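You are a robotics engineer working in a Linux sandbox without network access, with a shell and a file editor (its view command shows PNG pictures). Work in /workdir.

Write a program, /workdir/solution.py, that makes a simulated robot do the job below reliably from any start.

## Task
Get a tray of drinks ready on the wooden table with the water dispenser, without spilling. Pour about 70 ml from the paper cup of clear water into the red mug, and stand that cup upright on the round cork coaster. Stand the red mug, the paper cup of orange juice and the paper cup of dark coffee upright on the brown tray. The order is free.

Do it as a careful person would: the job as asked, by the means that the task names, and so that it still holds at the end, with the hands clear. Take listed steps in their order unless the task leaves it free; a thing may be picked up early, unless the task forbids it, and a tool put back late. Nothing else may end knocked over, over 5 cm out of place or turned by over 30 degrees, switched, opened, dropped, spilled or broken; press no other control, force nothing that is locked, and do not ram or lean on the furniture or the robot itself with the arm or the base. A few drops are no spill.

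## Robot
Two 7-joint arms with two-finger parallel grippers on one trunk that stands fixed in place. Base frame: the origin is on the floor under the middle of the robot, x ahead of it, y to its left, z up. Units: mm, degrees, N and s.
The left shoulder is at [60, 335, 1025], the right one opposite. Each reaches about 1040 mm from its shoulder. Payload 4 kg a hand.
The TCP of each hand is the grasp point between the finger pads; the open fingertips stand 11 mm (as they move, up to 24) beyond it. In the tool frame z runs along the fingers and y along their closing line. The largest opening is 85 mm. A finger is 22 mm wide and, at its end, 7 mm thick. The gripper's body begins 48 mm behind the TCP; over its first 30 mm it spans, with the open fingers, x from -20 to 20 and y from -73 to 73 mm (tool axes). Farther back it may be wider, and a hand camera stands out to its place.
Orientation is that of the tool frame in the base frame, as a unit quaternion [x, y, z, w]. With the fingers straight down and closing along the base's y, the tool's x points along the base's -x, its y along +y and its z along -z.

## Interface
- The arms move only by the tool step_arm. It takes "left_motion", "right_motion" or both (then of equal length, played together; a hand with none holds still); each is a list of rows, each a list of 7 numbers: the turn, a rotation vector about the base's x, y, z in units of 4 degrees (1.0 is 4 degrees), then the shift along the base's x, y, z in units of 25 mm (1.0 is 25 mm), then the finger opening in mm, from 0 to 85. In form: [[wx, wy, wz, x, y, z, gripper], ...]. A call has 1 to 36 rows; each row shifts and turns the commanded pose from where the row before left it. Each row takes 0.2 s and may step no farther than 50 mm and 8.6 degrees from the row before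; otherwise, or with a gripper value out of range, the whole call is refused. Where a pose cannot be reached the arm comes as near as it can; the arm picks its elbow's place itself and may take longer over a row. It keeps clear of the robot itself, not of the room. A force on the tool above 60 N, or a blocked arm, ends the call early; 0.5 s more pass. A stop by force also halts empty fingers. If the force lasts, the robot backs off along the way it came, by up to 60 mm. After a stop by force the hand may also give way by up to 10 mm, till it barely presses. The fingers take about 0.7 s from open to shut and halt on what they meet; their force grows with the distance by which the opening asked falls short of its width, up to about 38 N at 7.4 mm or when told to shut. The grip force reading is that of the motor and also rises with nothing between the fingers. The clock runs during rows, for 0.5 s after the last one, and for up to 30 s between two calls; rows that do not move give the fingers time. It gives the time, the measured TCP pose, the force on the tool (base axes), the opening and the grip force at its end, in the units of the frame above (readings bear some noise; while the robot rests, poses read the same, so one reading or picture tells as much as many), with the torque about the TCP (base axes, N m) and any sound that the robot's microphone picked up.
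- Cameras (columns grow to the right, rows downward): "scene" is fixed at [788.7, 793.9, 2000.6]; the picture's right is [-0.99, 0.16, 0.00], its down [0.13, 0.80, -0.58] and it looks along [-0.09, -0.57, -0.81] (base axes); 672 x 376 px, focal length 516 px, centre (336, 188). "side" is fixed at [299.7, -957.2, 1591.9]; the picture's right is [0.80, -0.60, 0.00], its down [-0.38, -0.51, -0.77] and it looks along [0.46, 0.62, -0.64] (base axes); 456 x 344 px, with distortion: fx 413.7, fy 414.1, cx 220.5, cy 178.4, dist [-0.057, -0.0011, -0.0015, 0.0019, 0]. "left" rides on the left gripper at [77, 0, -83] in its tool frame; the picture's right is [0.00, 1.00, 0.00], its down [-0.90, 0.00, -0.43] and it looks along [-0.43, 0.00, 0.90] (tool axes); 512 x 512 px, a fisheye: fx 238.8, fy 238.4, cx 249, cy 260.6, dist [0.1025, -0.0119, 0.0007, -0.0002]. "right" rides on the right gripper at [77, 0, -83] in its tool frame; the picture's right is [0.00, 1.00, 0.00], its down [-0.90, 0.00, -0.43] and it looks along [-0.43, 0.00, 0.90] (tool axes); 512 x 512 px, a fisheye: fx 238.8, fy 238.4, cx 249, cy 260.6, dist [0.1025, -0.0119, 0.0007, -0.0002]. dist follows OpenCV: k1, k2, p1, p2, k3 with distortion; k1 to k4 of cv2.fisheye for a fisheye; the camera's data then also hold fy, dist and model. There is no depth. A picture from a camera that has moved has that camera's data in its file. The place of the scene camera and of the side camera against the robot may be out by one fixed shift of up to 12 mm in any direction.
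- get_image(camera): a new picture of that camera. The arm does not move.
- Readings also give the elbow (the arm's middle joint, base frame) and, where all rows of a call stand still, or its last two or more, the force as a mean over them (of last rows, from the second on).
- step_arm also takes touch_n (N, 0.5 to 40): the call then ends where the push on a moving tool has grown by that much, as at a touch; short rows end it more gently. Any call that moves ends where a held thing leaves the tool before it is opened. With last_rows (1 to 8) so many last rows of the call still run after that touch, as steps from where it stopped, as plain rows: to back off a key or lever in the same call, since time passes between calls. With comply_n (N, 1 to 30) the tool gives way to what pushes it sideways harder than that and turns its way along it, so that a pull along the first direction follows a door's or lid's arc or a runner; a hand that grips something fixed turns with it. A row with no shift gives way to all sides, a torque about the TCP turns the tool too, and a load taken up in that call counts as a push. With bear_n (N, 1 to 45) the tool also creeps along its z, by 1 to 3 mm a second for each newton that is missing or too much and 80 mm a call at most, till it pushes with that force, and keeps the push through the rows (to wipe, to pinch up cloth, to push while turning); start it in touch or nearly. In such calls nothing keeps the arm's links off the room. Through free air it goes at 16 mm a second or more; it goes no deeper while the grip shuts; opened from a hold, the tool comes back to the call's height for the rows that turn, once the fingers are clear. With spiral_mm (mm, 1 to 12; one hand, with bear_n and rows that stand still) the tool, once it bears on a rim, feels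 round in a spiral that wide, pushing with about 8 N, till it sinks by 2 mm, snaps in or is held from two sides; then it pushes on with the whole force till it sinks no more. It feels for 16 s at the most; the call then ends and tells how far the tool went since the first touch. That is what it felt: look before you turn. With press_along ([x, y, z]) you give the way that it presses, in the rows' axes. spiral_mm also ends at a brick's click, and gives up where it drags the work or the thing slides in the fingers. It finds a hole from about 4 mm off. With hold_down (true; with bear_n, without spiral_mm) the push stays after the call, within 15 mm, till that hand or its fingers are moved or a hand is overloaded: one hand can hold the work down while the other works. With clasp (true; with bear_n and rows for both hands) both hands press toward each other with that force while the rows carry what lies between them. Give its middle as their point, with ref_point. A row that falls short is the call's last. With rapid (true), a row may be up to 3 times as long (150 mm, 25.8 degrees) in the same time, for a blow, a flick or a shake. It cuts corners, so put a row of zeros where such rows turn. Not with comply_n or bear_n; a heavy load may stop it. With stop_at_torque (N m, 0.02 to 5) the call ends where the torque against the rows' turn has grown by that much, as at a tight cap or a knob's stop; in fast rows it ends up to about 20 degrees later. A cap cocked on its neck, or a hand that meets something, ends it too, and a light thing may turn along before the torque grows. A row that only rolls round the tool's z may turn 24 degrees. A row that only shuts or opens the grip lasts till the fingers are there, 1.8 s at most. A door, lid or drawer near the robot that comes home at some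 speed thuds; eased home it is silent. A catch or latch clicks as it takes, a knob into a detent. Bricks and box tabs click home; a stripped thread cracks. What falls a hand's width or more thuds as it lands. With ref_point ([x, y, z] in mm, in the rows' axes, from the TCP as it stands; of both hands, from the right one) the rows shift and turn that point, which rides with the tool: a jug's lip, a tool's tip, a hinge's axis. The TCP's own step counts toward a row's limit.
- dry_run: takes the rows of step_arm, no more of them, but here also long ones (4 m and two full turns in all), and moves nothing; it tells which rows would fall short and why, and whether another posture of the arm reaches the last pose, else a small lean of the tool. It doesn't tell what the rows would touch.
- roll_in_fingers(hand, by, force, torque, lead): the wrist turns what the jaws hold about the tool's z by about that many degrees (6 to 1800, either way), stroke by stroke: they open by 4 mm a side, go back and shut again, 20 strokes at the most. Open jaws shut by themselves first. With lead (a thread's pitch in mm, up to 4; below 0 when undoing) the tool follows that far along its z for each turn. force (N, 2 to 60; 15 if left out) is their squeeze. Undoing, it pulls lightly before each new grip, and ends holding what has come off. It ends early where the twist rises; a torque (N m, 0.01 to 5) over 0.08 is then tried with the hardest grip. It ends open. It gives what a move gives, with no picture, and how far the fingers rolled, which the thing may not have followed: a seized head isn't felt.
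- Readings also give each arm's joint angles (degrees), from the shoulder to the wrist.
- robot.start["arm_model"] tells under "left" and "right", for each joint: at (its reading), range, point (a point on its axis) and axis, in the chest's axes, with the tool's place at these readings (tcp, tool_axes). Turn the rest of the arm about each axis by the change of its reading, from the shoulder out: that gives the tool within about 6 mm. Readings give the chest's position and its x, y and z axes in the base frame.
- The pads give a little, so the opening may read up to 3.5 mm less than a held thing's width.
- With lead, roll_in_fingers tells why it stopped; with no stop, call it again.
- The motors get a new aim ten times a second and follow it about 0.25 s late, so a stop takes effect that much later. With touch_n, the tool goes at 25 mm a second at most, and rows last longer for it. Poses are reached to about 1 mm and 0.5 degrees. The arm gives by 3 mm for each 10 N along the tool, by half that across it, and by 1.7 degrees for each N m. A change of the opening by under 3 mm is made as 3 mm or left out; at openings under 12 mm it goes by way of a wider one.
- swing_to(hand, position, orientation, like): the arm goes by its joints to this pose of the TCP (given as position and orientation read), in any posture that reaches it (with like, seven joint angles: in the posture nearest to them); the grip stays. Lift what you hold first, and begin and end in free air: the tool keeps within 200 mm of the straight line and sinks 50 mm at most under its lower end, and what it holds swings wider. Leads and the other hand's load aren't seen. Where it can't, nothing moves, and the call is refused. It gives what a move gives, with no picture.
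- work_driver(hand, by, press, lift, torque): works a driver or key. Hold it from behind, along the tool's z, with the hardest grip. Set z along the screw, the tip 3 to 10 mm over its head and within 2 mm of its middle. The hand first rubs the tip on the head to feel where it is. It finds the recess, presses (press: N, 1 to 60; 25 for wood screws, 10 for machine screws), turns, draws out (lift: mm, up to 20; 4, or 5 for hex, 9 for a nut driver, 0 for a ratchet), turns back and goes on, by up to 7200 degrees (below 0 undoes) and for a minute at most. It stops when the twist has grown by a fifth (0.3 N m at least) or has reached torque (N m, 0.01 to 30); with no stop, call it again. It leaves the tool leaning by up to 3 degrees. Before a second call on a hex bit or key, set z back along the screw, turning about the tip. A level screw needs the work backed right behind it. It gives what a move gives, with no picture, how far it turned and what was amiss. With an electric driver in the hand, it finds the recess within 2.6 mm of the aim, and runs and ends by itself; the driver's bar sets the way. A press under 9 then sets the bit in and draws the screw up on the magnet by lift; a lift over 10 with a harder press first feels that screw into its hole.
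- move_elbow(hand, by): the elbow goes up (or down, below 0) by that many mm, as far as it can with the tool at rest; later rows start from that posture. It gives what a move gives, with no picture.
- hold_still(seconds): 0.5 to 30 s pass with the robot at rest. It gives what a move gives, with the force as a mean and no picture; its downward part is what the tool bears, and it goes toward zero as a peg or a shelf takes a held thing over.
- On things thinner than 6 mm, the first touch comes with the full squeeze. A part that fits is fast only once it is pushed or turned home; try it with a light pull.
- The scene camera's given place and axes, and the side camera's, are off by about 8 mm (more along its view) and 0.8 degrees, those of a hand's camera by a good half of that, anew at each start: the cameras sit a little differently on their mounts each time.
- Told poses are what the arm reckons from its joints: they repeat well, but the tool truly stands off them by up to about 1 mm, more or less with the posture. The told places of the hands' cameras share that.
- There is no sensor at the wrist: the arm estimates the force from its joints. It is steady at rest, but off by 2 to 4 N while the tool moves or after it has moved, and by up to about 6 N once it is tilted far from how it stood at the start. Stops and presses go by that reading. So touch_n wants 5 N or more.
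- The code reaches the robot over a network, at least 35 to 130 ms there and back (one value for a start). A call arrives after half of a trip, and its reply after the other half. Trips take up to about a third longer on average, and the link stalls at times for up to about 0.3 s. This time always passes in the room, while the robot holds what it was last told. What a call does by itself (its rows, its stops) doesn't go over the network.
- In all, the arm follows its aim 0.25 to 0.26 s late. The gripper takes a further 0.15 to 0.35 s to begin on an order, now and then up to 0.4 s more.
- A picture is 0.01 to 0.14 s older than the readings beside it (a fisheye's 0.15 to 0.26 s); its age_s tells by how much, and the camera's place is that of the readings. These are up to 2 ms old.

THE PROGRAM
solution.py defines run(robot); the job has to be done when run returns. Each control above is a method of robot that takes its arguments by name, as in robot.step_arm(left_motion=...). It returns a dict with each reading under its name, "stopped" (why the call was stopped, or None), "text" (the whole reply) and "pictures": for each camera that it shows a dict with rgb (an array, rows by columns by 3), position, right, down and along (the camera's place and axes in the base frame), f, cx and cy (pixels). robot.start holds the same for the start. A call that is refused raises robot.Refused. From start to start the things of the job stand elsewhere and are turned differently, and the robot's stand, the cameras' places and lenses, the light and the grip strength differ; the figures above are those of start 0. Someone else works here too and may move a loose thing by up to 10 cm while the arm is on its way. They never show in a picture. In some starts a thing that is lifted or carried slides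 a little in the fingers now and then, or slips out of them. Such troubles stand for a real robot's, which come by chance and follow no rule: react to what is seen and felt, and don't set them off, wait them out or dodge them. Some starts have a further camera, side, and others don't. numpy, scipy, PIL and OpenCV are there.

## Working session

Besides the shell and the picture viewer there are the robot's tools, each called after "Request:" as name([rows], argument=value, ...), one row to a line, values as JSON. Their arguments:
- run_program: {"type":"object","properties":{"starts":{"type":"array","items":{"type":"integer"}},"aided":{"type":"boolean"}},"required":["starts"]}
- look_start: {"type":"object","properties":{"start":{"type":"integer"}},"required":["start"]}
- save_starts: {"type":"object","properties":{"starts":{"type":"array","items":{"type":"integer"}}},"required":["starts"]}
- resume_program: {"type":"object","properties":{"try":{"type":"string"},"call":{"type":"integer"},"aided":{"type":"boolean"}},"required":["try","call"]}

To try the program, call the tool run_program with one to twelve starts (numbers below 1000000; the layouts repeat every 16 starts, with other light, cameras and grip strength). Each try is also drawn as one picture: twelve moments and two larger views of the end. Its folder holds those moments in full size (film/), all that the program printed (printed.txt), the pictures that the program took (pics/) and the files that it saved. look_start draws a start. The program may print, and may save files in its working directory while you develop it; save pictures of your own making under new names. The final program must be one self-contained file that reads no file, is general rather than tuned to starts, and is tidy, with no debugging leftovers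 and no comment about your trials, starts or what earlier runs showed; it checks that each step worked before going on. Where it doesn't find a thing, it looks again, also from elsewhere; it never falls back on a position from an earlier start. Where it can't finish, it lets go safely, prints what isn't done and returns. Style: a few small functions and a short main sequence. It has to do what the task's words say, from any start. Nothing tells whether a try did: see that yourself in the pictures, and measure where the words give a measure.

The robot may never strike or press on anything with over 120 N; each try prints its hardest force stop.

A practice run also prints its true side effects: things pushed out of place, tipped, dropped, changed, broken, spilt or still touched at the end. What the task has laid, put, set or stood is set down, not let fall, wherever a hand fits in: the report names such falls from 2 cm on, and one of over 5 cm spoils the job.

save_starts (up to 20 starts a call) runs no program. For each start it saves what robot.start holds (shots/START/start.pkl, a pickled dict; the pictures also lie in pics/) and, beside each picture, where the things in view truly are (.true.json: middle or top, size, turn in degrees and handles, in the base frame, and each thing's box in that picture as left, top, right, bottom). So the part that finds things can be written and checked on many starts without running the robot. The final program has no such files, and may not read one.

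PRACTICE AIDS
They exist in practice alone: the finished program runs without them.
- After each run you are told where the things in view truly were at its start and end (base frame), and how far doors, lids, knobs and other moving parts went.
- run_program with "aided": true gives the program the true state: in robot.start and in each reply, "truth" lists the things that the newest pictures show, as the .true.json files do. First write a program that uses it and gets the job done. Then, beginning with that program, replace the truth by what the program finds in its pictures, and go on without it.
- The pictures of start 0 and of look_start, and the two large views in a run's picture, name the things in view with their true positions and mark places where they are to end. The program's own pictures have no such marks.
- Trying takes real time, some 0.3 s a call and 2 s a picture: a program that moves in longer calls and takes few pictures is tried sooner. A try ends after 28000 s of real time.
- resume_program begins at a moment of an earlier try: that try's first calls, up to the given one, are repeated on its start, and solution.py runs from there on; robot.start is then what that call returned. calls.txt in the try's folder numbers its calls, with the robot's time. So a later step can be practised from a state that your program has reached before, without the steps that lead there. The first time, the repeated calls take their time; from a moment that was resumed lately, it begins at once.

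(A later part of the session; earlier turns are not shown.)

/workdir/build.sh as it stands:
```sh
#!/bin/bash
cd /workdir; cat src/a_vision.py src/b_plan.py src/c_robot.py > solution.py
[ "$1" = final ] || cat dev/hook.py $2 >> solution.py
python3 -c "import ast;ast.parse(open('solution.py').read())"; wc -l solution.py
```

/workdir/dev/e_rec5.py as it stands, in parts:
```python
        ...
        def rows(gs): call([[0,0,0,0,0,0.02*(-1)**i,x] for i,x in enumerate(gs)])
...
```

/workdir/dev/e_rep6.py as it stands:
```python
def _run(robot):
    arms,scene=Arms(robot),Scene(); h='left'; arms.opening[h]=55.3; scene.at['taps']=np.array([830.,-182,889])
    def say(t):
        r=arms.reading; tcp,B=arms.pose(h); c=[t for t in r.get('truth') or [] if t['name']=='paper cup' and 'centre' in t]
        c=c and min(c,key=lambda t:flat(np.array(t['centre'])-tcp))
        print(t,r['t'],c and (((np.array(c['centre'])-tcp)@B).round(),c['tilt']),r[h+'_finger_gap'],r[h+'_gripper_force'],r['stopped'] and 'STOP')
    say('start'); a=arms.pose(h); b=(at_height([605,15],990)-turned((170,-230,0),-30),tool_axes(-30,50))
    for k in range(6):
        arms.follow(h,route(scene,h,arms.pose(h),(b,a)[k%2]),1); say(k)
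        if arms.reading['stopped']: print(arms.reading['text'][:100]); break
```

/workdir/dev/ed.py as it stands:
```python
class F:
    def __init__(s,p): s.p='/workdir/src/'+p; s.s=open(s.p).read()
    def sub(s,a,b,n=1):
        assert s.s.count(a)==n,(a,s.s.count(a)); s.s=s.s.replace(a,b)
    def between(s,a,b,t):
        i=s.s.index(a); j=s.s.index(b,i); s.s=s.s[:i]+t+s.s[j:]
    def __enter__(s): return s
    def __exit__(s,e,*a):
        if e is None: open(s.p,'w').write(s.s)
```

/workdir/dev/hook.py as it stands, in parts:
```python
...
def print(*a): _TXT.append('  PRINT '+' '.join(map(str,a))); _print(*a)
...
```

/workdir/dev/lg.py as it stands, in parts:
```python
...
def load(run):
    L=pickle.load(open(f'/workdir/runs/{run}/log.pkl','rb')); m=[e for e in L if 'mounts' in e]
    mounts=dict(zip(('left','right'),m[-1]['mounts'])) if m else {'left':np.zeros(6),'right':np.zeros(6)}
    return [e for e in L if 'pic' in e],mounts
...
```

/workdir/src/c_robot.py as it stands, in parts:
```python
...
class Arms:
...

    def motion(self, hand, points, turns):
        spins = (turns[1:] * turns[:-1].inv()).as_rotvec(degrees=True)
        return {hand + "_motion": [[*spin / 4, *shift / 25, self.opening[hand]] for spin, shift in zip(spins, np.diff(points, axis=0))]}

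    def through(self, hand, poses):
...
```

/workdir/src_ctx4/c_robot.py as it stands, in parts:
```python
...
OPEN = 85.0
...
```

Request:
resume_program(try="033_start334", call=52, aided=true)

```text
start 334: the program ran to its end; ended at 115 s after 6 calls; force stops 0; side effects: cup is still touched; picture: runs/052_start334/film.png
truly, at the start (base frame, mm): paper cup middle [776.0, 57.0, 790.0], turned 43.0 degrees; mug middle [597.0, 1.0, 797.0], turned -116.0 degrees; coaster top [623.0, 199.0, 756.0], turned 137.0 degrees; tray top [664.0, -535.0, 754.0], turned -141.0 degrees; paper cup middle [813.0, 365.0, 790.0], turned 64.0 degrees; paper cup middle [944.0, 193.0, 790.0], turned 98.0 degrees; coaster middle [623.0, 199.0, 753.0], turned 137.0 degrees; hot tap lever middle [843.0, -135.0, 913.0], turned to -0.0 degrees (shut 0.0, open 13.0)
truly, at the end (base frame, mm): paper cup middle [778.0, 57.0, 915.0], turned 44.0 degrees; mug middle [597.0, 1.0, 797.0], turned -116.0 degrees; coaster top [623.0, 199.0, 756.0], turned 137.0 degrees; tray top [664.0, -535.0, 754.0], turned -141.0 degrees; paper cup middle [813.0, 365.0, 790.0], turned 64.0 degrees; paper cup middle [944.0, 193.0, 790.0], turned 98.0 degrees; hot tap lever middle [843.0, -135.0, 913.0], turned to -0.0 degrees (shut 0.0, open 13.0); coaster middle [623.0, 199.0, 753.0], turned 137.0 degrees; drip grille middle [847.0, -182.0, 776.0], turned -90.0 degrees; cold tap lever middle [843.0, -229.0, 913.0], turned to -0.0 degrees (shut 0.0, open 13.0); drip tray middle [846.0, -182.0, 767.0], turned -90.0 degrees; water dispenser middle [956.0, -182.0, 933.0], turned -90.0 degrees; mug middle [1050.0, 282.0, 797.0], turned -90.0 degrees; dispenser power switch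 middle [927.0, -325.0, 990.0], turned to -12.0 degrees (shut -12.0, open 12.0); dispenser heat switch middle [969.0, -325.0, 990.0], turned to -12.0 degrees (shut -12.0, open 12.0)
truly, parts that move: hot tap lever turns from 0 (shut) to 13 (open) degrees: -0 at the start, -0 to -0 on the way, -0 at the end; cold tap lever turns from 0 (shut) to 13 (open) degrees: -0 at the start, -0 to -0 on the way, -0 at the end; dispenser power switch turns from -12 (shut) to 12 (open) degrees: -12 at the start, -12 to -12 on the way, -12 at the end; dispenser heat switch turns from -12 (shut) to 12 (open) degrees: -12 at the start, -12 to -12 on the way, -12 at the end
start 94.5 (array([ 4., -2.,  9.]), 1) 55.6 2.3 None
0 97.7 (array([ 4., -1.,  9.]), 1) 55.6 2.2 None
1 101.0 (array([ 5., -1.,  9.]), 0) 55.6 2.8 None
2 104.2 (array([ 4., -1.,  9.]), 0) 55.6 2.6 None
3 108.1 (array([ 4., -1.,  9.]), 1) 55.6 1.7 None
4 111.4 (array([ 3., -1.,  9.]), 0) 55.6 1.5 None
5 114.6 (array([ 4., -2.,  9.]), 0) 55.6 2.6 None
```

```bash
cd /workdir && sed -i 's/opening\[h\]=55.3/opening[h]=56.0/' dev/e_rep6.py && ./build.sh dev dev/e_rep6.py
```

```text
1356 solution.py
```

Request:
resume_program(try="033_start334", call=52, aided=true)

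```text
start 334: the program ran to its end; ended at 98 s after 1 calls; force stops 0; side effects: cup tipped; spilled 100 ml or g; cup was dropped, not set down; something was spilt; picture: runs/053_start334/film.png
truly, at the start (base frame, mm): paper cup middle [776.0, 57.0, 790.0], turned 43.0 degrees; mug middle [597.0, 1.0, 797.0], turned -116.0 degrees; coaster top [623.0, 199.0, 756.0], turned 137.0 degrees; tray top [664.0, -535.0, 754.0], turned -141.0 degrees; paper cup middle [813.0, 365.0, 790.0], turned 64.0 degrees; paper cup middle [944.0, 193.0, 790.0], turned 98.0 degrees; coaster middle [623.0, 199.0, 753.0], turned 137.0 degrees; hot tap lever middle [843.0, -135.0, 913.0], turned to -0.0 degrees (shut 0.0, open 13.0)
truly, at the end (base frame, mm): paper cup middle [971.0, 606.0, 258.0], turned -146.0 degrees; mug middle [597.0, 1.0, 797.0], turned -116.0 degrees; coaster top [625.0, 197.0, 756.0], turned 138.0 degrees; tray top [664.0, -535.0, 754.0], turned -141.0 degrees; paper cup middle [813.0, 365.0, 790.0], turned 64.0 degrees; paper cup middle [944.0, 193.0, 790.0], turned 98.0 degrees; coaster middle [625.0, 197.0, 753.0], turned 138.0 degrees
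truly, parts that move: hot tap lever turns from 0 (shut) to 13 (open) degrees: -0 at the start, -0 to -0 on the way, -0 at the end; cold tap lever turns from 0 (shut) to 13 (open) degrees: -0 at the start, -0 to -0 on the way, -0 at the end; dispenser power switch turns from -12 (shut) to 12 (open) degrees: -12 at the start, -12 to -12 on the way, -12 at the end; dispenser heat switch turns from -12 (shut) to 12 (open) degrees: -12 at the start, -12 to -12 on the way, -12 at the end
start 94.5 (array([ 4., -2.,  9.]), 1) 55.6 2.3 None
0 97.7 (array([   1., -177.,  263.]), 0) 56.1 0.0 STOP
t: 97.7
left_position: [575.8, 298.0, 989.9]
left_orientation: [0.906, -0.246, 0.332, 0.089]
left_wr
```

```bash
cd /workdir && sed -i 's/opening\[h\]=56.0/opening[h]=55.9/' dev/e_rep6.py && ./build.sh dev dev/e_rep6.py
```

```text
1356 solution.py
```

Request:
resume_program(try="033_start334", call=52, aided=true)

```text
start 334: the program ran to its end; ended at 98 s after 1 calls; force stops 0; side effects: cup tipped; spilled 100 ml or g; cup was dropped, not set down; something was spilt; picture: runs/054_start334/film.png
truly, at the start (base frame, mm): paper cup middle [776.0, 57.0, 790.0], turned 43.0 degrees; mug middle [597.0, 1.0, 797.0], turned -116.0 degrees; coaster top [623.0, 199.0, 756.0], turned 137.0 degrees; tray top [664.0, -535.0, 754.0], turned -141.0 degrees; paper cup middle [813.0, 365.0, 790.0], turned 64.0 degrees; paper cup middle [944.0, 193.0, 790.0], turned 98.0 degrees; coaster middle [623.0, 199.0, 753.0], turned 137.0 degrees; hot tap lever middle [843.0, -135.0, 913.0], turned to -0.0 degrees (shut 0.0, open 13.0)
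truly, at the end (base frame, mm): paper cup middle [976.0, 606.0, 232.0], turned -138.0 degrees; mug middle [597.0, 1.0, 797.0], turned -116.0 degrees; coaster top [625.0, 197.0, 756.0], turned 138.0 degrees; tray top [664.0, -535.0, 754.0], turned -141.0 degrees; paper cup middle [813.0, 365.0, 790.0], turned 64.0 degrees; paper cup middle [944.0, 193.0, 790.0], turned 98.0 degrees; coaster middle [625.0, 197.0, 753.0], turned 138.0 degrees
truly, parts that move: hot tap lever turns from 0 (shut) to 13 (open) degrees: -0 at the start, -0 to -0 on the way, -0 at the end; cold tap lever turns from 0 (shut) to 13 (open) degrees: -0 at the start, -0 to -0 on the way, -0 at the end; dispenser power switch turns from -12 (shut) to 12 (open) degrees: -12 at the start, -12 to -12 on the way, -12 at the end; dispenser heat switch turns from -12 (shut) to 12 (open) degrees: -12 at the start, -12 to -12 on the way, -12 at the end
start 94.5 (array([ 4., -2.,  9.]), 1) 55.6 2.3 None
0 97.7 (array([   1., -177.,  263.]), 0) 56.1 0.0 STOP
t: 97.7
left_position: [575.8, 298.0, 989.9]
left_orientation: [0.906, -0.246, 0.332, 0.089]
left_wr
```

```bash
cd /workdir && cp -r src src_ctx7
python3 - <<'E'
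import sys; sys.path.insert(0,'dev')
from ed import F
with F('c_robot.py') as f:
    f.sub('''    def motion(self, hand, points, turns):
        spins = (turns[1:] * turns[:-1].inv()).as_rotvec(degrees=True)
        return {hand + "_motion": [[*spin / 4, *shift / 25, self.opening[hand]] for spin, shift in zip(spins, np.diff(points, axis=0))]}
''','''    def kept_opening(self, hand):
        """Fingers that have halted just off their opening are asked to stay there: trying for it again, they drop a paper cup."""
        gap, opening = self.reading[hand + "_finger_gap"], self.opening[hand]
        return gap - 0.4 if opening < OPEN and abs(gap - opening) < 2.2 else opening

    def motion(self, hand, points, turns):
        spins, opening = (turns[1:] * turns[:-1].inv()).as_rotvec(degrees=True), self.kept_opening(hand)
        return {hand + "_motion": [[*spin / 4, *shift / 25, opening] for spin, shift in zip(spins, np.diff(points, axis=0))]}
''')
E
./build.sh dev
```

```text
1351 solution.py
```

Request:
run_program(starts=[416,334,408,601,602,603], aided=true)

```text
start 416: the program ran to its end; ended at 510 s after 357 calls; force stops 0; side effects: none; picture: runs/055_start416/film.png
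truly, at the start (base frame, mm): paper cup middle [908.0, 17.0, 790.0], turned -60.0 degrees; mug middle [780.0, -55.0, 797.0], turned 4.0 degrees; coaster top [729.0, 84.0, 756.0], turned -154.0 degrees; tray top [844.0, -590.0, 754.0], turned -29.0 degrees; paper cup middle [691.0, 304.0, 790.0], turned -19.0 degrees; paper cup middle [932.0, 214.0, 790.0], turned 147.0 degrees
truly, at the end (base frame, mm): paper cup middle [734.0, 84.0, 796.0], turned -38.0 degrees; mug middle [806.0, -526.0, 801.0], turned -26.0 degrees; coaster top [729.0, 84.0, 756.0], turned -154.0 degrees; tray top [844.0, -590.0, 754.0], turned -29.0 degrees; paper cup middle [933.0, -599.0, 794.0], turned -92.0 degrees; paper cup middle [825.0, -620.0, 794.0], turned 87.0 degrees
truly, parts that move: cold tap lever turns from 0 (shut) to 13 (open) degrees: -0 at the start, -0 to -0 on the way, -0 at the end; dispenser power switch turns from -12 (shut) to 12 (open) degrees: -12 at the start, -12 to -12 on the way, -12 at the end; dispenser heat switch turns from -12 (shut) to 12 (open) degrees: -12 at the start, -12 to -12 on the way, -12 at the end; hot tap lever turns from 0 (shut) to 13 (open) degrees: -0 at the start, -0 to -0 on the way, -0 at the end
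Poured 70 ml of 70 ml.

start 334: the program ran to its end; ended at 546 s after 367 calls; force stops 0; side effects: none; picture: runs/055_start334/film.png
truly, at the start (base frame, mm): paper cup middle [776.0, 57.0, 790.0], turned 43.0 degrees; mug middle [597.0, 1.0, 797.0], turned -116.0 degrees; coaster top [623.0, 199.0, 756.0], turned 137.0 degrees; tray top [664.0, -535.0, 754.0], turned -141.0 degrees; paper cup middle [813.0, 365.0, 790.0], turned 64.0 degrees; paper cup middle [944.0, 193.0, 790.0], turned 98.0 degrees; coaster middle [623.0, 199.0, 753.0], turned 137.0 degrees; hot tap lever middle [843.0, -135.0, 913.0], turned to -0.0 degrees (shut 0.0, open 13.0)
truly, at the end (base frame, mm): paper cup middle [622.0, 196.0, 796.0], turned 92.0 degrees; mug middle [625.0, -503.0, 801.0], turned 165.0 degrees; coaster top [623.0, 199.0, 756.0], turned 137.0 degrees; tray top [664.0, -535.0, 754.0], turned -141.0 degrees; paper cup middle [622.0, -614.0, 794.0], turned -28.0 degrees; paper cup middle [740.0, -512.0, 794.0], turned 53.0 degrees
truly, parts that move: hot tap lever turns from 0 (shut) to 13 (open) degrees: -0 at the start, -0 to -0 on the way, -0 at the end; cold tap lever turns from 0 (shut) to 13 (open) degrees: -0 at the start, -0 to -0 on the way, -0 at the end; dispenser power switch turns from -12 (shut) to 12 (open) degrees: -12 at the start, -12 to -12 on the way, -12 at the end; dispenser heat switch turns from -12 (shut) to 12 (open) degrees: -12 at the start, -12 to -12 on the way, -12 at the end
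Poured 68 ml of 70 ml.

start 408: the program ran to its end; ended at 421 s after 280 calls; force stops 0; side effects: none; picture: runs/055_start408/film.png
truly, at the start (base frame, mm): paper cup middle [795.0, 82.0, 790.0], turned 153.0 degrees; mug middle [661.0, -110.0, 797.0], turned 173.0 degrees; coaster top [596.0, 15.0, 756.0], turned -88.0 degrees; tray top [611.0, -493.0, 754.0], turned 46.0 degrees; paper cup middle [649.0, 294.0, 790.0], turned 20.0 degrees; paper cup middle [907.0, 143.0, 790.0], turned 49.0 degrees
truly, at the end (base frame, mm): paper cup middle [597.0, 13.0, 796.0], turned 153.0 degrees; mug middle [563.0, -581.0, 801.0], turned -167.0 degrees; coaster top [596.0, 15.0, 756.0], turned -88.0 degrees; tray top [611.0, -493.0, 754.0], turned 46.0 degrees; paper cup middle [691.0, -459.0, 794.0], turned -39.0 degrees; paper cup middle [584.0, -470.0, 794.0], turned 9.0 degrees
truly, parts that move: dispenser power switch turns from -12 (shut) to 12 (open) degrees: -12 at the start, -12 to -12 on the way, -12 at the end; cold tap lever turns from 0 (shut) to 13 (open) degrees: -0 at the start, -0 to -0 on the way, -0 at the end; dispenser heat switch turns from -12 (shut) to 12 (open) degrees: -12 at the start, -12 to -12 on the way, -12 at the end; hot tap lever turns from 0 (shut) to 13 (open) degrees: -0 at the start, -0 to -0 on the way, -0 at the end
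Poured 67 ml of 70 ml.

start 601: the program ran to its end; ended at 473 s after 298 calls; force stops 0; side effects: none; picture: runs/055_start601/film.png
truly, at the start (base frame, mm): paper cup middle [805.0, 66.0, 790.0], turned 95.0 degrees; mug middle [601.0, -61.0, 797.0], turned 62.0 degrees; coaster top [648.0, 143.0, 756.0], turned 37.0 degrees; tray top [678.0, -522.0, 754.0], turned -57.0 degrees; paper cup middle [673.0, 320.0, 790.0], turned 64.0 degrees; paper cup middle [859.0, 162.0, 790.0], turned 3.0 degrees; coaster middle [648.0, 143.0, 753.0], turned 37.0 degrees
truly, at the end (base frame, mm): paper cup middle [648.0, 142.0, 796.0], turned 119.0 degrees; mug middle [681.0, -438.0, 801.0], turned -14.0 degrees; coaster top [649.0, 144.0, 756.0], turned 37.0 degrees; tray top [678.0, -522.0, 754.0], turned -57.0 degrees; paper cup middle [750.0, -574.0, 794.0], turned -3.0 degrees; paper cup middle [650.0, -544.0, 794.0], turned -40.0 degrees
truly, parts that move: dispenser power switch turns from -12 (shut) to 12 (open) degrees: -12 at the start, -12 to -12 on the way, -12 at the end; cold tap lever turns from 0 (shut) to 13 (open) degrees: -0 at the start, -0 to -0 on the way, -0 at the end; dispenser heat switch turns from -12 (shut) to 12 (open) degrees: -12 at the start, -12 to -12 on the way, -12 at the end; hot tap lever turns from 0 (shut) to 13 (open) degrees: -0 at the start, -0 to -0 on the way, -0 at the end
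Poured 67 ml of 70 ml.

start 602: the program ran to its end; ended at 476 s after 327 calls; force stops 0; side effects: none; picture: runs/055_start602/film.png
truly, at the start (base frame, mm): paper cup middle [783.0, 83.0, 790.0], turned -59.0 degrees; mug middle [732.0, -224.0, 797.0], turned -86.0 degrees; coaster top [653.0, -16.0, 756.0], turned 162.0 degrees; tray top [817.0, -563.0, 754.0], turned -20.0 degrees; paper cup middle [663.0, 290.0, 790.0], turned 136.0 degrees; paper cup middle [947.0, 182.0, 790.0], turned 122.0 degrees
truly, at the end (base frame, mm): paper cup middle [654.0, -14.0, 796.0], turned -68.0 degrees; mug middle [746.0, -518.0, 801.0], turned -106.0 degrees; coaster top [653.0, -16.0, 756.0], turned 162.0 degrees; tray top [817.0, -563.0, 754.0], turned -20.0 degrees; paper cup middle [907.0, -556.0, 794.0], turned 75.0 degrees; paper cup middle [805.0, -596.0, 794.0], turned 53.0 degrees
truly, parts that move: cold tap lever turns from 0 (shut) to 13 (open) degrees: -0 at the start, -0 to -0 on the way, -0 at the end; dispenser power switch turns from -12 (shut) to 12 (open) degrees: -12 at the start, -12 to -12 on the way, -12 at the end; dispenser heat switch turns from -12 (shut) to 12 (open) degrees: -12 at the start, -12 to -12 on the way, -12 at the end; hot tap lever turns from 0 (shut) to 13 (open) degrees: -0 at the start, -0 to -0 on the way, -0 at the end
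Poured 72 ml of 70 ml.

start 603: the program ran to its end; ended at 452 s after 297 calls; force stops 0; side effects: none; picture: runs/055_start603/film.png
truly, at the start (base frame, mm): paper cup middle [791.0, 142.0, 790.0], turned -131.0 degrees; mug middle [780.0, 2.0, 797.0], turned -90.0 degrees; coaster top [658.0, 47.0, 756.0], turned -143.0 degrees; tray top [690.0, -329.0, 754.0], turned -84.0 degrees; paper cup middle [741.0, 384.0, 790.0], turned 112.0 degrees; paper cup middle [929.0, 201.0, 790.0], turned 39.0 degrees
truly, at the end (base frame, mm): paper cup middle [660.0, 46.0, 796.0], turned -140.0 degrees; mug middle [737.0, -423.0, 801.0], turned -81.0 degrees; coaster top [658.0, 47.0, 756.0], turned -143.0 degrees; tray top [690.0, -329.0, 754.0], turned -84.0 degrees; paper cup middle [718.0, -248.0, 794.0], turned 73.0 degrees; paper cup middle [656.0, -335.0, 794.0], turned 30.0 degrees
truly, parts that move: hot tap lever turns from 0 (shut) to 13 (open) degrees: -0 at the start, -0 to -0 on the way, -0 at the end; cold tap lever turns from 0 (shut) to 13 (open) degrees: -0 at the start, -0 to -0 on the way, -0 at the end; dispenser power switch turns from -12 (shut) to 12 (open) degrees: -12 at the start, -12 to -12 on the way, -12 at the end; dispenser heat switch turns from -12 (shut) to 12 (open) degrees: -12 at the start, -12 to -12 on the way, -12 at the end
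Poured 69 ml of 70 ml.
```

```bash
cd /workdir && python3 dev/ml.py 055; cat > dev/gs3.py <<'E'
"""per carry: gap range, slides"""
import sys,re,glob,numpy as np
GR={"juice":60,"coffee":60,"water":56,"mug":66}
for p in sorted(sum((glob.glob('runs/%s*/log.txt'%a) for a in sys.argv[1:]),[])):
    run=p.split('/')[1]; name=None; cur=None; rows=[]
    for l in open(p):
        m=re.search(r'JOB (\w+) (\w+) p(\d+)',l)
        if m: name=m[2]; cur=None; continue
        m=re.match(r'\d+ [\d.]+ hold ([\d.]+)/([\d.]+)',l)
        if m and cur: cur['g'].append((float(m[1]),float(m[2])))
        m=re.match(r"(\d+) [\d.]+ step_arm.*gap (\S+)/(\S+).*\['(\w+):\d+', '(\w+):",l)
        if m:
            if m[4]=='carry' and cur is None and name: cur=dict(n=m[1],name=name,g=[],left=0,z=[]); rows.append(cur)
            if m[4]=='grip' and cur: cur=None; name=None
            if cur: cur['g'].append((float(m[2]),float(m[3])))
        if cur and 'left the tool' in l and ' ! ' in l: cur['left']+=1
        m=re.search(r'inhand \w+ \[(.*?)\]',l)
        if m and cur: cur['z'].append([float(x) for x in m[1].split()])
    out=[]
    for r in rows:
        if r['name']=='mug': continue
        g=np.array(r['g']); z=np.array(r['z']); e=g[:,0]-GR[r['name']]
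        out.append('%s@%s %.1f..%.1f F%.1f L%d s%d'%(r['name'][0],r['n'],e.min(),e.max(),g[:,1].mean(),r['left'],np.linalg.norm(z[-1]-z[0]) if len(z) else -1))
    print(run,' | '.join(out))
E
python3 dev/gs3.py 055; grep -h Setback runs/055*/printed.txt
```

```text
055_start334 70(0.99) 68(0.99) 64(1.00) | Poured 68 ml of 70 ml.
055_start408 69(1.00) 69(1.00) 70(1.00) | Poured 67 ml of 70 ml.
055_start416 67(1.00) 67(1.00) 66(1.00) | Poured 70 ml of 70 ml.
055_start601 65(0.98) 65(1.00) | Poured 67 ml of 70 ml.
055_start602 75(1.00) 76(1.00) 73(1.00) | Poured 72 ml of 70 ml.
055_start603 70(1.00) 72(1.00) 73(1.00) | Poured 69 ml of 70 ml.
055_start334 w@42 -0.4..-0.4 F2.3 L0 s1 | c@134 0.1..0.5 F2.3 L0 s0 | c@179 0.9..1.1 F1.8 L0 s1 | j@227 0.1..0.5 F1.8 L0 s7 | j@272 0.9..0.9 F1.8 L0 s0
055_start408 j@43 0.9..1.2 F1.0 L0 s0 | w@92 -1.2..-1.2 F2.7 L0 s0 | c@184 0.9..1.2 F1.3 L0 s0
055_start416 j@46 0.5..0.7 F1.3 L0 s4 | w@109 0.8..0.8 F1.4 L0 s1 | c@201 1.2..1.2 F1.0 L0 s1 | c@247 0.7..0.7 F1.2 L1 s1
055_start601 j@43 0.8..1.1 F1.7 L0 s2 | w@92 0.4..0.7 F1.9 L0 s3 | c@203 0.8..1.1 F1.7 L0 s1
055_start602 j@43 0.9..0.9 F1.8 L0 s1 | w@91 -0.9..-0.2 F2.5 L0 s0 | c@183 0.9..0.9 F1.9 L0 s0 | c@228 0.5..0.9 F1.9 L0 s2
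055_start603 j@42 0.8..1.2 F2.1 L0 s2 | w@91 0.4..0.8 F2.0 L0 s1 | c@200 0.8..0.8 F1.9 L0 s1
```

```bash
cd /workdir && python3 - <<'E'
import sys; sys.path.insert(0,'dev')
from ed import F
with F('c_robot.py') as f:
    f.sub('''"""Fingers that have halted just off their opening are asked to stay there: trying for it again, they drop a paper cup."""''','''"""Fingers that have halted just off their opening are asked to stay there, so that they do not move under a load."""''')
E
./build.sh final; cp solution.py dev/final_v2.py; cat src/a_vision.py; python3 -m pyflakes solution.py 2>&1 | head; awk 'length>130' solution.py | wc -l
```

```text
1298 solution.py
import contextlib
import copy
from collections import Counter, namedtuple

import cv2
import numpy as np
from scipy import ndimage
from scipy.optimize import least_squares
from scipy.spatial.transform import Rotation, Slerp

UP = np.array([0.0, 0.0, 1.0])
TABLE = 750.0
CUP_R, CUP_H = 36.5, 80.0
MUG_R, MUG_H = 39.0, 95.0
COASTER_R, COASTER_H = 50.0, 6.0
TRAY_HALF, TRAY_CORNER, TRAY_RIM, TRAY_FLOOR = (105.0, 60.0), 45.0, 20.0, 4.0
TAP_HEIGHT, TAP_SPACING = 139.0, 94.0
HANDLE_WAYS = np.arange(0, 360, 4)
GRIPPER_OUTLINE = ([0, 0.28, 0.3, 0.44, 0.62, 0.86, 1.1], [0.58, 0.58, 0.11, 0.12, 0.33, 0.35, 0.62])
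KNUCKLE_HOLES = np.array([[20.6, side * y, z] for side in (-1, 1) for y, z in ((29.3, -59.2), (23.7, -65.7))])


# ---------------------------------------------------------------- geometry

def heading(degrees):
    """Level unit vectors in the given directions."""
    a = np.radians(degrees)
    return np.stack([np.cos(a), np.sin(a), 0 * a], -1)


def bearing(v):
    return np.degrees(np.arctan2(v[..., 1], v[..., 0]))


def flat(v):
    """Level length of vectors."""
    return np.hypot(v[..., 0], v[..., 1])


def wrap(degrees, period=360):
    return (degrees + period / 2) % period - period / 2


def turn(rotvec):
    return Rotation.from_rotvec(rotvec, degrees=True).as_matrix()


def turned(v, degrees):
    """A vector turned about the upright by the given angles."""
    return v[0] * heading(degrees) + v[1] * heading(degrees + 90) + v[2] * UP


def at_height(point, z):
    return np.array([point[0], point[1], z])


def grid(centre, half, step):
    """A level square of points; rows run along x, columns along y."""
    line = np.arange(-half, half + step / 2, step)
    x, y = np.meshgrid(line, line, indexing="ij")
    return np.asarray(centre) + np.dstack([x, y, 0 * x])


def outline(radius, half=(0, 0), yaw=0.0):
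    """Points and outward normals of a level rectangle with round corners, by default a circle."""
    ways = heading(np.arange(0, 360, 5))
    points = ways / abs(ways).max(1, keepdims=True) * [half[0] + radius, half[1] + radius, 0]
    core = np.clip(points, [-half[0], -half[1], 0], [*half, 0])
    out = (points - core) / flat(points - core)[:, None]
    return (core + radius * out) @ turn(yaw * UP).T, out @ turn(yaw * UP).T


# ---------------------------------------------------------------- seeing

class View:
    """A hand camera's picture; mount is that camera's correction (shift, turn) in tool axes.

    colour holds the logarithms of green, red/green and blue/green, each less the value of the wooden table.
    """

    def __init__(self, picture, tcp, axes, mount):
        self.picture, self.tcp, self.axes, self.mount = picture, tcp, axes, mount
        rgb = cv2.GaussianBlur(picture["rgb"].astype(np.float32), (0, 0), 0.7) + 4
        self.white = np.log(np.minimum(rgb[..., 0], rgb[..., 2]))
        r, g, b = np.moveaxis(np.log(cv2.GaussianBlur(rgb, (0, 0), 0.7)), 2, 0)
        colour = np.dstack([g, r - g, b - g])
        wood = (abs(r - g - 0.07) < 0.1) & (abs(b - g + 0.36) < 0.14) & (g > 3.6)
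        self.colour = colour - (np.median(colour[wood], 0) if wood.sum() > 500 else np.float32([4.5, 0.07, -0.31]))

    @property
    def eye(self):
        return np.asarray(self.picture["position"]) + self.axes @ self.mount[:3]

    @property
    def azimuth(self):
        return bearing(self.axes[:, 1]) + 90

    def pixels(self, points):
        p = self.picture
        twist = turn(self.axes @ self.mount[3:])
        c = (points - self.eye) @ twist @ np.column_stack([p["right"], p["down"], p["along"]])
        off = flat(c) + 1e-9
        angle = np.minimum(np.arctan2(off, c[..., 2]), 1.5)
        scale = angle * np.polyval([*p["dist"][::-1], 1], angle ** 2) / off
        return np.stack([p["cx"] + p["f"] * scale * c[..., 0], p["cy"] + p["fy"] * scale * c[..., 1]], -1)

    def sample(self, image, points):
        uv = self.pixels(points).astype(np.float32)
        values = cv2.remap(image, uv.reshape(-1, uv.shape[-2], 2), None, cv2.INTER_LINEAR)
        return values.reshape(uv.shape[:-1] + image.shape[2:])

    def sees(self, points):
        """Whether points lie in the lens's circle and are not hidden by the open gripper."""
        p = self.picture
        uv = self.pixels(points)
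        off = (uv - [p["cx"], p["cy"]]) / p["f"]
        clear = off[..., 1] < np.interp(abs(off[..., 0]), *GRIPPER_OUTLINE)
        return clear & (flat(off) < 1.16) & (abs(uv - 255.5) < 252).all(-1)

    def pixel_size(self, point):
        return np.linalg.norm(point - self.eye) / self.picture["f"]

    def steepness(self, point):
        return (self.eye[2] - point[2]) / np.linalg.norm(point - self.eye)


def edge_offsets(view, image, ring, out, reach):
    """For each point of a ring, how far outward the image falls most steeply, and how steeply."""
    steps = np.linspace(-reach, reach, 41)
    profile = view.sample(image, ring[:, None] + steps[:, None] * out[:, None])
    fall = -ndimage.gaussian_filter1d(profile, 1.5, order=1, mode="nearest") * np.hanning(45)[2:-2] ** 0.3
    best = np.clip(fall.argmax(1), 1, 39)
    a, b, c = (fall[np.arange(len(best)), best + i] for i in (-1, 0, 1))
    shift = np.clip(0.5 * (a - c) / np.minimum(a - 2 * b + c, -1e-9), -1, 1)
    return steps[best] + shift * reach / 20, b * 20 / reach


def robust_fit(basis, values, usable, spread):
    """A linear fit that disregards stray values. Gives its coefficients and which values it fits."""
    weight = usable * 1.0
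    for _ in range(6):
        coefficients = np.linalg.lstsq(basis * weight[:, None], values * weight, rcond=None)[0]
        miss = (values - basis @ coefficients) / spread
        weight = usable / (1 + miss ** 2)
    return coefficients, usable & (abs(miss) < 1.3)


def fit_outline(view, image, centre, radius, half=(0, 0), yaw=0.0, slack=5, oval=False):
    """Fits an outline to where the image falls. Gives centre, radius, yaw and the share of it that was seen."""
    pixel, squash = view.pixel_size(centre), np.zeros(2)
    for reach in (slack + pixel, 2 + 1.5 * pixel, 1 + 1.5 * pixel):
        ring, out = outline(radius, half, yaw)
        bulges = oval * heading(2 * bearing(out))[:, :2]
        basis = np.column_stack([out[:, :2], np.ones(len(out)), np.cross(ring, out)[:, 2].round(6), bulges])
        ring = centre + ring + out * (bulges @ squash)[:, None]
        offset, fall = edge_offsets(view, image, ring, out, reach)
        good = view.sees(ring) & (fall * pixel > 0.015)
        if good.sum() < 20:
            return centre, radius, yaw, 0.0
        change, fits = robust_fit(basis, offset, good, 0.3 + 0.4 * pixel + 0.01 * half[0])
        centre, radius, yaw, squash = centre + [*change[:2], 0], radius + change[2], yaw + np.degrees(change[3]), squash + change[4:]
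        if not 20 < radius < 70 or flat(squash) > 5:
            return centre, radius, yaw, 0.0
    return centre, radius, yaw, fits.mean()


def outline_matches(view, image, z, radius, half=(0, 0), yaws=(0.0,), step=2.5, least=0.42):
    """(centre, yaw) of the places at height z where the image falls outward along an outline, best first."""
    points = grid(at_height(view.eye, z), min(1.9 * (view.eye[2] - z), 800), step)
    gx, gy = np.gradient(cv2.GaussianBlur(view.sample(image, points), (0, 0), 0.8))
    weight = view.sees(points) / (np.hypot(gx, gy) + 0.02)
    size = int((np.hypot(*half) + radius) / step) + 4
    scores = []
    for yaw in yaws:
        ring, out = outline(radius, half, yaw)
        kernel = np.zeros((2 * size + 1, 2 * size + 1, 3))
        np.add.at(kernel, tuple((ring[:, :2] / step + size).round().astype(int).T), -out / len(out))
        kernel = cv2.GaussianBlur(kernel, (0, 0), 0.7)
        scores.append(cv2.filter2D(gx * weight, -1, kernel[..., 0]) + cv2.filter2D(gy * weight, -1, kernel[..., 1]))
    score, which = np.max(scores, 0), np.argmax(scores, 0)
    peaks = (score == ndimage.maximum_filter(score, 15)) & (score > least)
    return [(points[peaks][i], yaws[which[peaks][i]]) for i in np.argsort(-score[peaks])[:12]]


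def name_rim(view, centre, radius):
    """Tells by the colours on, in and under a rim whose it is."""
    pixel = view.pixel_size(centre)
    rim = np.median(view.sample(view.colour, centre + outline(radius - 1.5 - pixel)[0]), 0)
    edge = np.median(view.sample(view.colour, centre + outline(radius + 0.3 * pixel)[0]), 0)
    disc = grid(centre, 26, 2)
    inside = view.sample(view.colour, disc)[flat(disc - centre) < 27]
    near_side = centre + (radius - 5) * heading(bearing(view.eye - centre) + np.linspace(-40, 40, 9))
    wall = np.median(view.sample(view.colour, near_side - np.linspace(14, 40, 6)[:, None, None] * UP), (0, 1))
    light, red, blue = inside.T
    if not (rim[0] > -0.6 and 0.08 < rim[2] < 0.42):
        return None
    if np.mean(blue < -0.3) > 0.12:
        return "juice"
    if np.mean((light < rim[0] - 0.5) & (rim[1] + 0.06 < red) & (red < 0.4) & (blue > -0.1)) > 0.1 and wall[1] < 0.3:
        return "coffee"
    if wall[1] > 0.3 or edge[1] > 0.07:
        return "mug" if np.mean(red > 0.2) < 0.1 and (rim[1] > -0.035 or edge[1] > 0.12) else None
    if edge[1] < -0.065:
        return "other mug" if wall[1] < -0.22 else None
    if np.mean(red < rim[1] - 0.05) > 0.07 and rim[1] < -0.035 and rim[2] < 0.27:
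        return "water"


def find_vessels(view, known=()):
    """The rim centres of the cups and mugs that a picture shows, by name.

    The rim of one that leans or is dented shows oval. A rim whose colours tell nothing takes the name of the known (name, place) at which it is.
    """
    found = {}
    for z, edge, names in ((TABLE + CUP_H, CUP_R, ("water", "juice", "coffee")), (TABLE + MUG_H, MUG_R, ("mug", "other mug"))):
        for start, _ in outline_matches(view, view.white, z, edge + 0.5, least=0.3):
            centre, radius, _, share = fit_outline(view, view.white, start, edge)
            if share <= 0.7 and view.pixel_size(start) < 1.5:
                centre, radius, _, share = fit_outline(view, view.white, start, edge, oval=True)
                share -= 0.1
            steep = view.steepness(centre)
            if share > 0.7 and steep > 0.5 and abs(radius - edge) < 5:
                name = name_rim(view, centre, radius) or next((n for n, place in known if n in names and flat(place - centre) < 15), None)
                if name in names and share * steep > found.get(name, (0,))[0]:
                    found[name] = share * steep, centre
    return {name: centre for name, (_, centre) in found.items()}


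def rim_in_hand(view, name, oval=np.inf):
    """The centre of the rim between the fingers and its width across them as a share of its length; or None.

    A gripped paper cup is oval, so its distance from the camera is told by its length along the fingers.
    One that shows rounder than it is known to be is leaning; then its width tells the distance.
    """
    radius, parts = size(name)[0], heading(np.arange(-150, 151, 5))[:, :2]
    ways = heading(view.azimuth + np.array([0, 90]))
    centre, out = view.tcp + turned(GRASPS[name], view.azimuth), parts @ ways
    tries = np.mgrid[-21:13:1.5, -4.5:5:1.5, 0.6:1.15:0.025, 0.75:1.01:0.05].reshape(4, -1).T
    tries[:, 2:] = radius * tries[:, 2:3] * np.column_stack([np.ones(len(tries)), tries[:, 3]])
    rings = centre + (tries[:, None, :2] + tries[:, None, 2:] * parts) @ ways
    bright = cv2.GaussianBlur(view.white, (0, 0), 1.2)
    crest = view.sample(bright, rings - 1.3 * out)
    contrast = np.minimum(crest - view.sample(bright, rings + 1.5 * out), 3 * (crest - view.sample(bright, rings - 4.5 * out)) + 0.1)
    shape = tries[np.clip(contrast, -0.1, 0.25).mean(1).argmax()]
    for reach in (2.5, 1.5):
        offset, fall = edge_offsets(view, view.white, centre + (shape[:2] + shape[2:] * parts) @ ways, out, reach)
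        change, fits = robust_fit(np.column_stack([parts, parts ** 2]), offset, fall > 0.03, 0.4)
        shape = shape + change
    if fits.mean() > 0.55:
        oval = min(oval, shape[3] / shape[2])
        return view.eye + (centre + shape[:2] @ ways - view.eye) * radius * oval / shape[3], oval


def inner_radius(depth):
    """The paper cup's, so far under its rim."""
    return 33.7 - 0.12 * depth


def water_depth(view, rim, oval):
    """How far the water in the held cup stands under its rim, or None. The cup may lean a little."""
    blue = cv2.GaussianBlur(view.colour[..., 2] - view.colour[..., 1], (0, 0), 0.7)
    parts, ways = heading(np.arange(0, 360, 5))[:, :2], heading(view.azimuth + np.array([0, 90]))
    out, spokes = parts @ ways, (parts * [1, oval]) @ ways

    def line(shape, wider=0.0):
        depth, shift = shape[..., None, 2:], shape[..., None, :2] @ ways
        return rim - depth * UP + shift + inner_radius(depth) * spokes + wider * out

    def shows(points):
        through = view.eye + (points - view.eye) * (rim[2] - view.eye[2]) / (points[..., 2:] - view.eye[2]) - rim
        return flat(through @ ways.T / [1, oval]) < CUP_R - 5

    tries = np.mgrid[-15:10, -3:4, 12:74:1.5].reshape(3, -1).T
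    step = np.clip(view.sample(blue, line(tries, -1.2)) - view.sample(blue, line(tries, 1.2)), -0.03, 0.1)
    score = np.mean(step * shows(line(tries)), 1)
    shape = tries[score.argmax()]
    for reach in (2.5, 2, 2):
        offset, fall = edge_offsets(view, blue, line(shape), out, reach)
        change, fits = robust_fit(np.column_stack([parts, np.sum(out * spokes, 1)]), offset, shows(line(shape)) & (fall > 0.01), 0.55)
        sink = -change[2] / (0.12 + inner_radius(shape[2]) / (view.eye[2] - rim[2] + shape[2]))
        ray = line(shape).mean(0) - view.eye
        shape = shape + [*(change[:2] + sink * ways @ ray / -ray[2]), sink]
    return shape[2] if score.max() > 0.024 and fits.mean() > 0.4 else None


def handle_votes(view, rim):
    """For each of HANDLE_WAYS, how much the picture speaks for the mug's handle standing out that way."""
    profile = np.array([[52, -19], [58, -19], [64, -22], [69, -28], [71, -36], [71, -44], [69, -52]])
    points = rim + heading(HANDLE_WAYS)[:, None] * profile[:, :1] + UP * profile[:, 1:]
    ray = points - view.eye
    crossings = [view.eye + ray * (rim[2] - depth - view.eye[2]) / ray[..., 2:] for depth in np.linspace(0, MUG_H, 12)]
    beside = flat(np.array(crossings) - rim).min(0) > MUG_R + 2 + 1.5 * view.pixel_size(rim)
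    light, red, _ = np.moveaxis(view.sample(view.colour, points), -1, 0)
    handle = view.sees(points) & beside & (red > 0.3) & (light + red > -0.75)
    narrow = handle & ~np.roll(handle, 7, 0) & ~np.roll(handle, -7, 0)
    votes = narrow.sum(1) - 0.7 * np.sum(view.sees(points) & beside & (red < 0.2), 1)
    return ndimage.gaussian_filter1d(votes, 1, mode="wrap") / view.pixel_size(rim)


def shows_wood(view, points):
    light, red, blue = np.moveaxis(view.sample(view.colour, points), -1, 0)
    return view.sees(points) & (light > -0.5) & (abs(red) < 0.06) & (abs(blue) < 0.11)


def shows_tray(view, points):
    light, red, blue = np.moveaxis(view.sample(view.colour, points), -1, 0)
    return view.sees(points) & (light < -0.15) & (0.07 < red) & (red < 0.3) & (blue > 0)


def find_coaster(view):
    """The middle of the coaster's top, or None."""
    cork = cv2.GaussianBlur(2 * np.minimum(view.colour[..., 1], 0.15), (0, 0), 1)
    for start, _ in outline_matches(view, cork, TABLE + COASTER_H, COASTER_R, least=0.3):
        centre, radius, _, share = fit_outline(view, cork, start, COASTER_R)
        light, red, blue = np.median(view.sample(view.colour, centre + outline(COASTER_R - 6)[0]), 0)
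        coloured = light > -0.7 and 0.08 < red < 0.28 and -0.2 < blue < 0.08
        juice = np.mean(view.sample(view.colour, grid(centre, 30, 5))[..., 2] < -0.3) > 0.1
        on_wood = shows_wood(view, centre + outline(COASTER_R + 12)[0]).mean() > 0.3
        if share > 0.5 and abs(radius - COASTER_R) < 3 and view.steepness(centre) > 0.5 and coloured and on_wood and not juice:
            return centre


def find_tray(view, known=None):
    """The middle of the tray's floor and the direction of its long side, or None.

    Where much of it is hidden the fit is ambiguous, and counts only if it confirms the known place.
    """
    brown = cv2.GaussianBlur(2 * np.minimum(view.colour[..., 1], 0.12) + np.clip(view.colour[..., 2], -0.2, 0.2), (0, 0), 1)
    ends = abs(outline(TRAY_CORNER, TRAY_HALF)[1][:, 0]) > 0.7
    for start, yaw in outline_matches(view, brown, TABLE + TRAY_RIM, TRAY_CORNER, TRAY_HALF, np.arange(0, 180, 6), 5, 0.25):
        centre, radius, yaw, share = fit_outline(view, brown, start, TRAY_CORNER, TRAY_HALF, yaw, 10)
        inner, outer = (centre + outline(TRAY_CORNER + wider, TRAY_HALF, yaw)[0] for wider in (-10, 22))
        border = shows_tray(view, inner) & shows_wood(view, outer)
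        stray = shows_wood(view, inner) | shows_tray(view, inner) & shows_tray(view, outer)
        seen = min(share - 0.2, border.mean(), border[ends].mean())
        enough = 0.25 if known is not None and flat(centre - known) < 10 else 0.45
        if seen > enough and abs(radius - TRAY_CORNER) < 4 and stray.mean() < 0.1:
            return at_height(centre, TABLE + TRAY_FLOOR), yaw


def find_taps(views):
    """The point between the dispenser's pink and blue tap labels, or None."""
    points = grid([700, -300, TABLE + TAP_HEIGHT], 800, 4)
    side = np.array([0, TAP_SPACING / 2, 0])
    score = 0
    for view in views:
        pink, between, blue = (view.sample(view.colour, points + k * side) for k in (1, 0, -1))
        fits = (pink[..., 1] > 0.35) & (pink[..., 2] > 0.22) & (pink[..., 0] > -0.6) & (abs(between[..., 1]) < 0.2)
        score = score + ndimage.gaussian_filter(1.0 * (fits & (blue[..., 1] < -0.2) & (blue[..., 2] > 0.6)), 2)
    return points[np.unravel_index(score.argmax(), score.shape)] if score.max() > 0.4 else None


def find_holes(views):
    """Pixels of the four dark holes in the open gripper's knuckles, from one hand's pictures; NaN for one that does not show."""
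    view, image = views[0], cv2.GaussianBlur(np.mean([view.white for view in views], 0), (0, 0), 1.3)
    around = [np.roll(image, np.round(8 * h[:2]).astype(int), (0, 1)) for h in heading(np.arange(0, 360, 30))]
    dot = ndimage.maximum_filter(np.clip(np.min(around, 0) - image, 0, 1), 5)
    shifts = np.mgrid[-18:18, -14:14, -22:22].reshape(3, -1).T
    holes = view.tcp + (KNUCKLE_HOLES[:, None] + shifts) @ view.axes.T
    score = np.where(view.pixels(holes)[..., 1] > 505, 0.3, view.sample(dot, holes.reshape(-1, 44, 3)).reshape(4, -1))
    best = np.argmax(score.sum(0) - 0.004 * np.linalg.norm(shifts, axis=1))
    spots = view.pixels(holes[:, best])
    dark = cv2.GaussianBlur(image, (0, 0), 5) - image
    for spot in list(spots) * 6:
        patch = cv2.getRectSubPix(dark, (13, 13), tuple(spot))
        spot += np.array(ndimage.center_of_mass(np.maximum(patch - 0.4 * patch.max(), 1e-6))[::-1]) - 6
    spots[(score[:, best] < 0.5) | (spots[:, 1] > 503)] = np.nan
    return spots


def calibrate(views, mounts):
    """Corrects the cameras' mounts so that the grippers show where they are and all views agree on the rims."""
    by_hand = [[view for view in views if view.mount is mount] for mount in mounts]
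    holes = [(own[0], find_holes(own)) for own in by_hand]

    def misfit(x, sightings):
        for mount, values in zip(mounts, x[:12].reshape(2, 6)):
            mount[:] = values
        errors = [np.nan_to_num(view.pixels(view.tcp + KNUCKLE_HOLES @ view.axes.T) - uv).ravel() / 0.5 for view, uv in holes]
        errors += [(view.pixels(at_height(x[12 + 2 * i:], z)) - uv) / spread for view, i, z, uv, spread in sightings]
        return np.concatenate([*errors, x[:12] / np.tile([4, 4, 6, 0.4, 0.4, 0.4], 2)])

    x = least_squares(misfit, np.zeros(12), loss="soft_l1", args=([],)).x
    found = [(view, name, rim) for view in views for name, rim in find_vessels(view).items()]
    names = sorted({name for _, name, _ in found})
    x = np.concatenate([x, *(np.median([rim[:2] for _, n, rim in found if n == name], 0) for name in names)])
    sightings = [(view, names.index(name), rim[2], view.pixels(rim), 0.3 + 0.5 / view.pixel_size(rim)) for view, name, rim in found]
    for loss in ("soft_l1", "cauchy"):
        x = least_squares(misfit, x, loss=loss, args=(sightings,)).x
    misfit(x, sightings)
python3.13: No module named pyflakes
9
```

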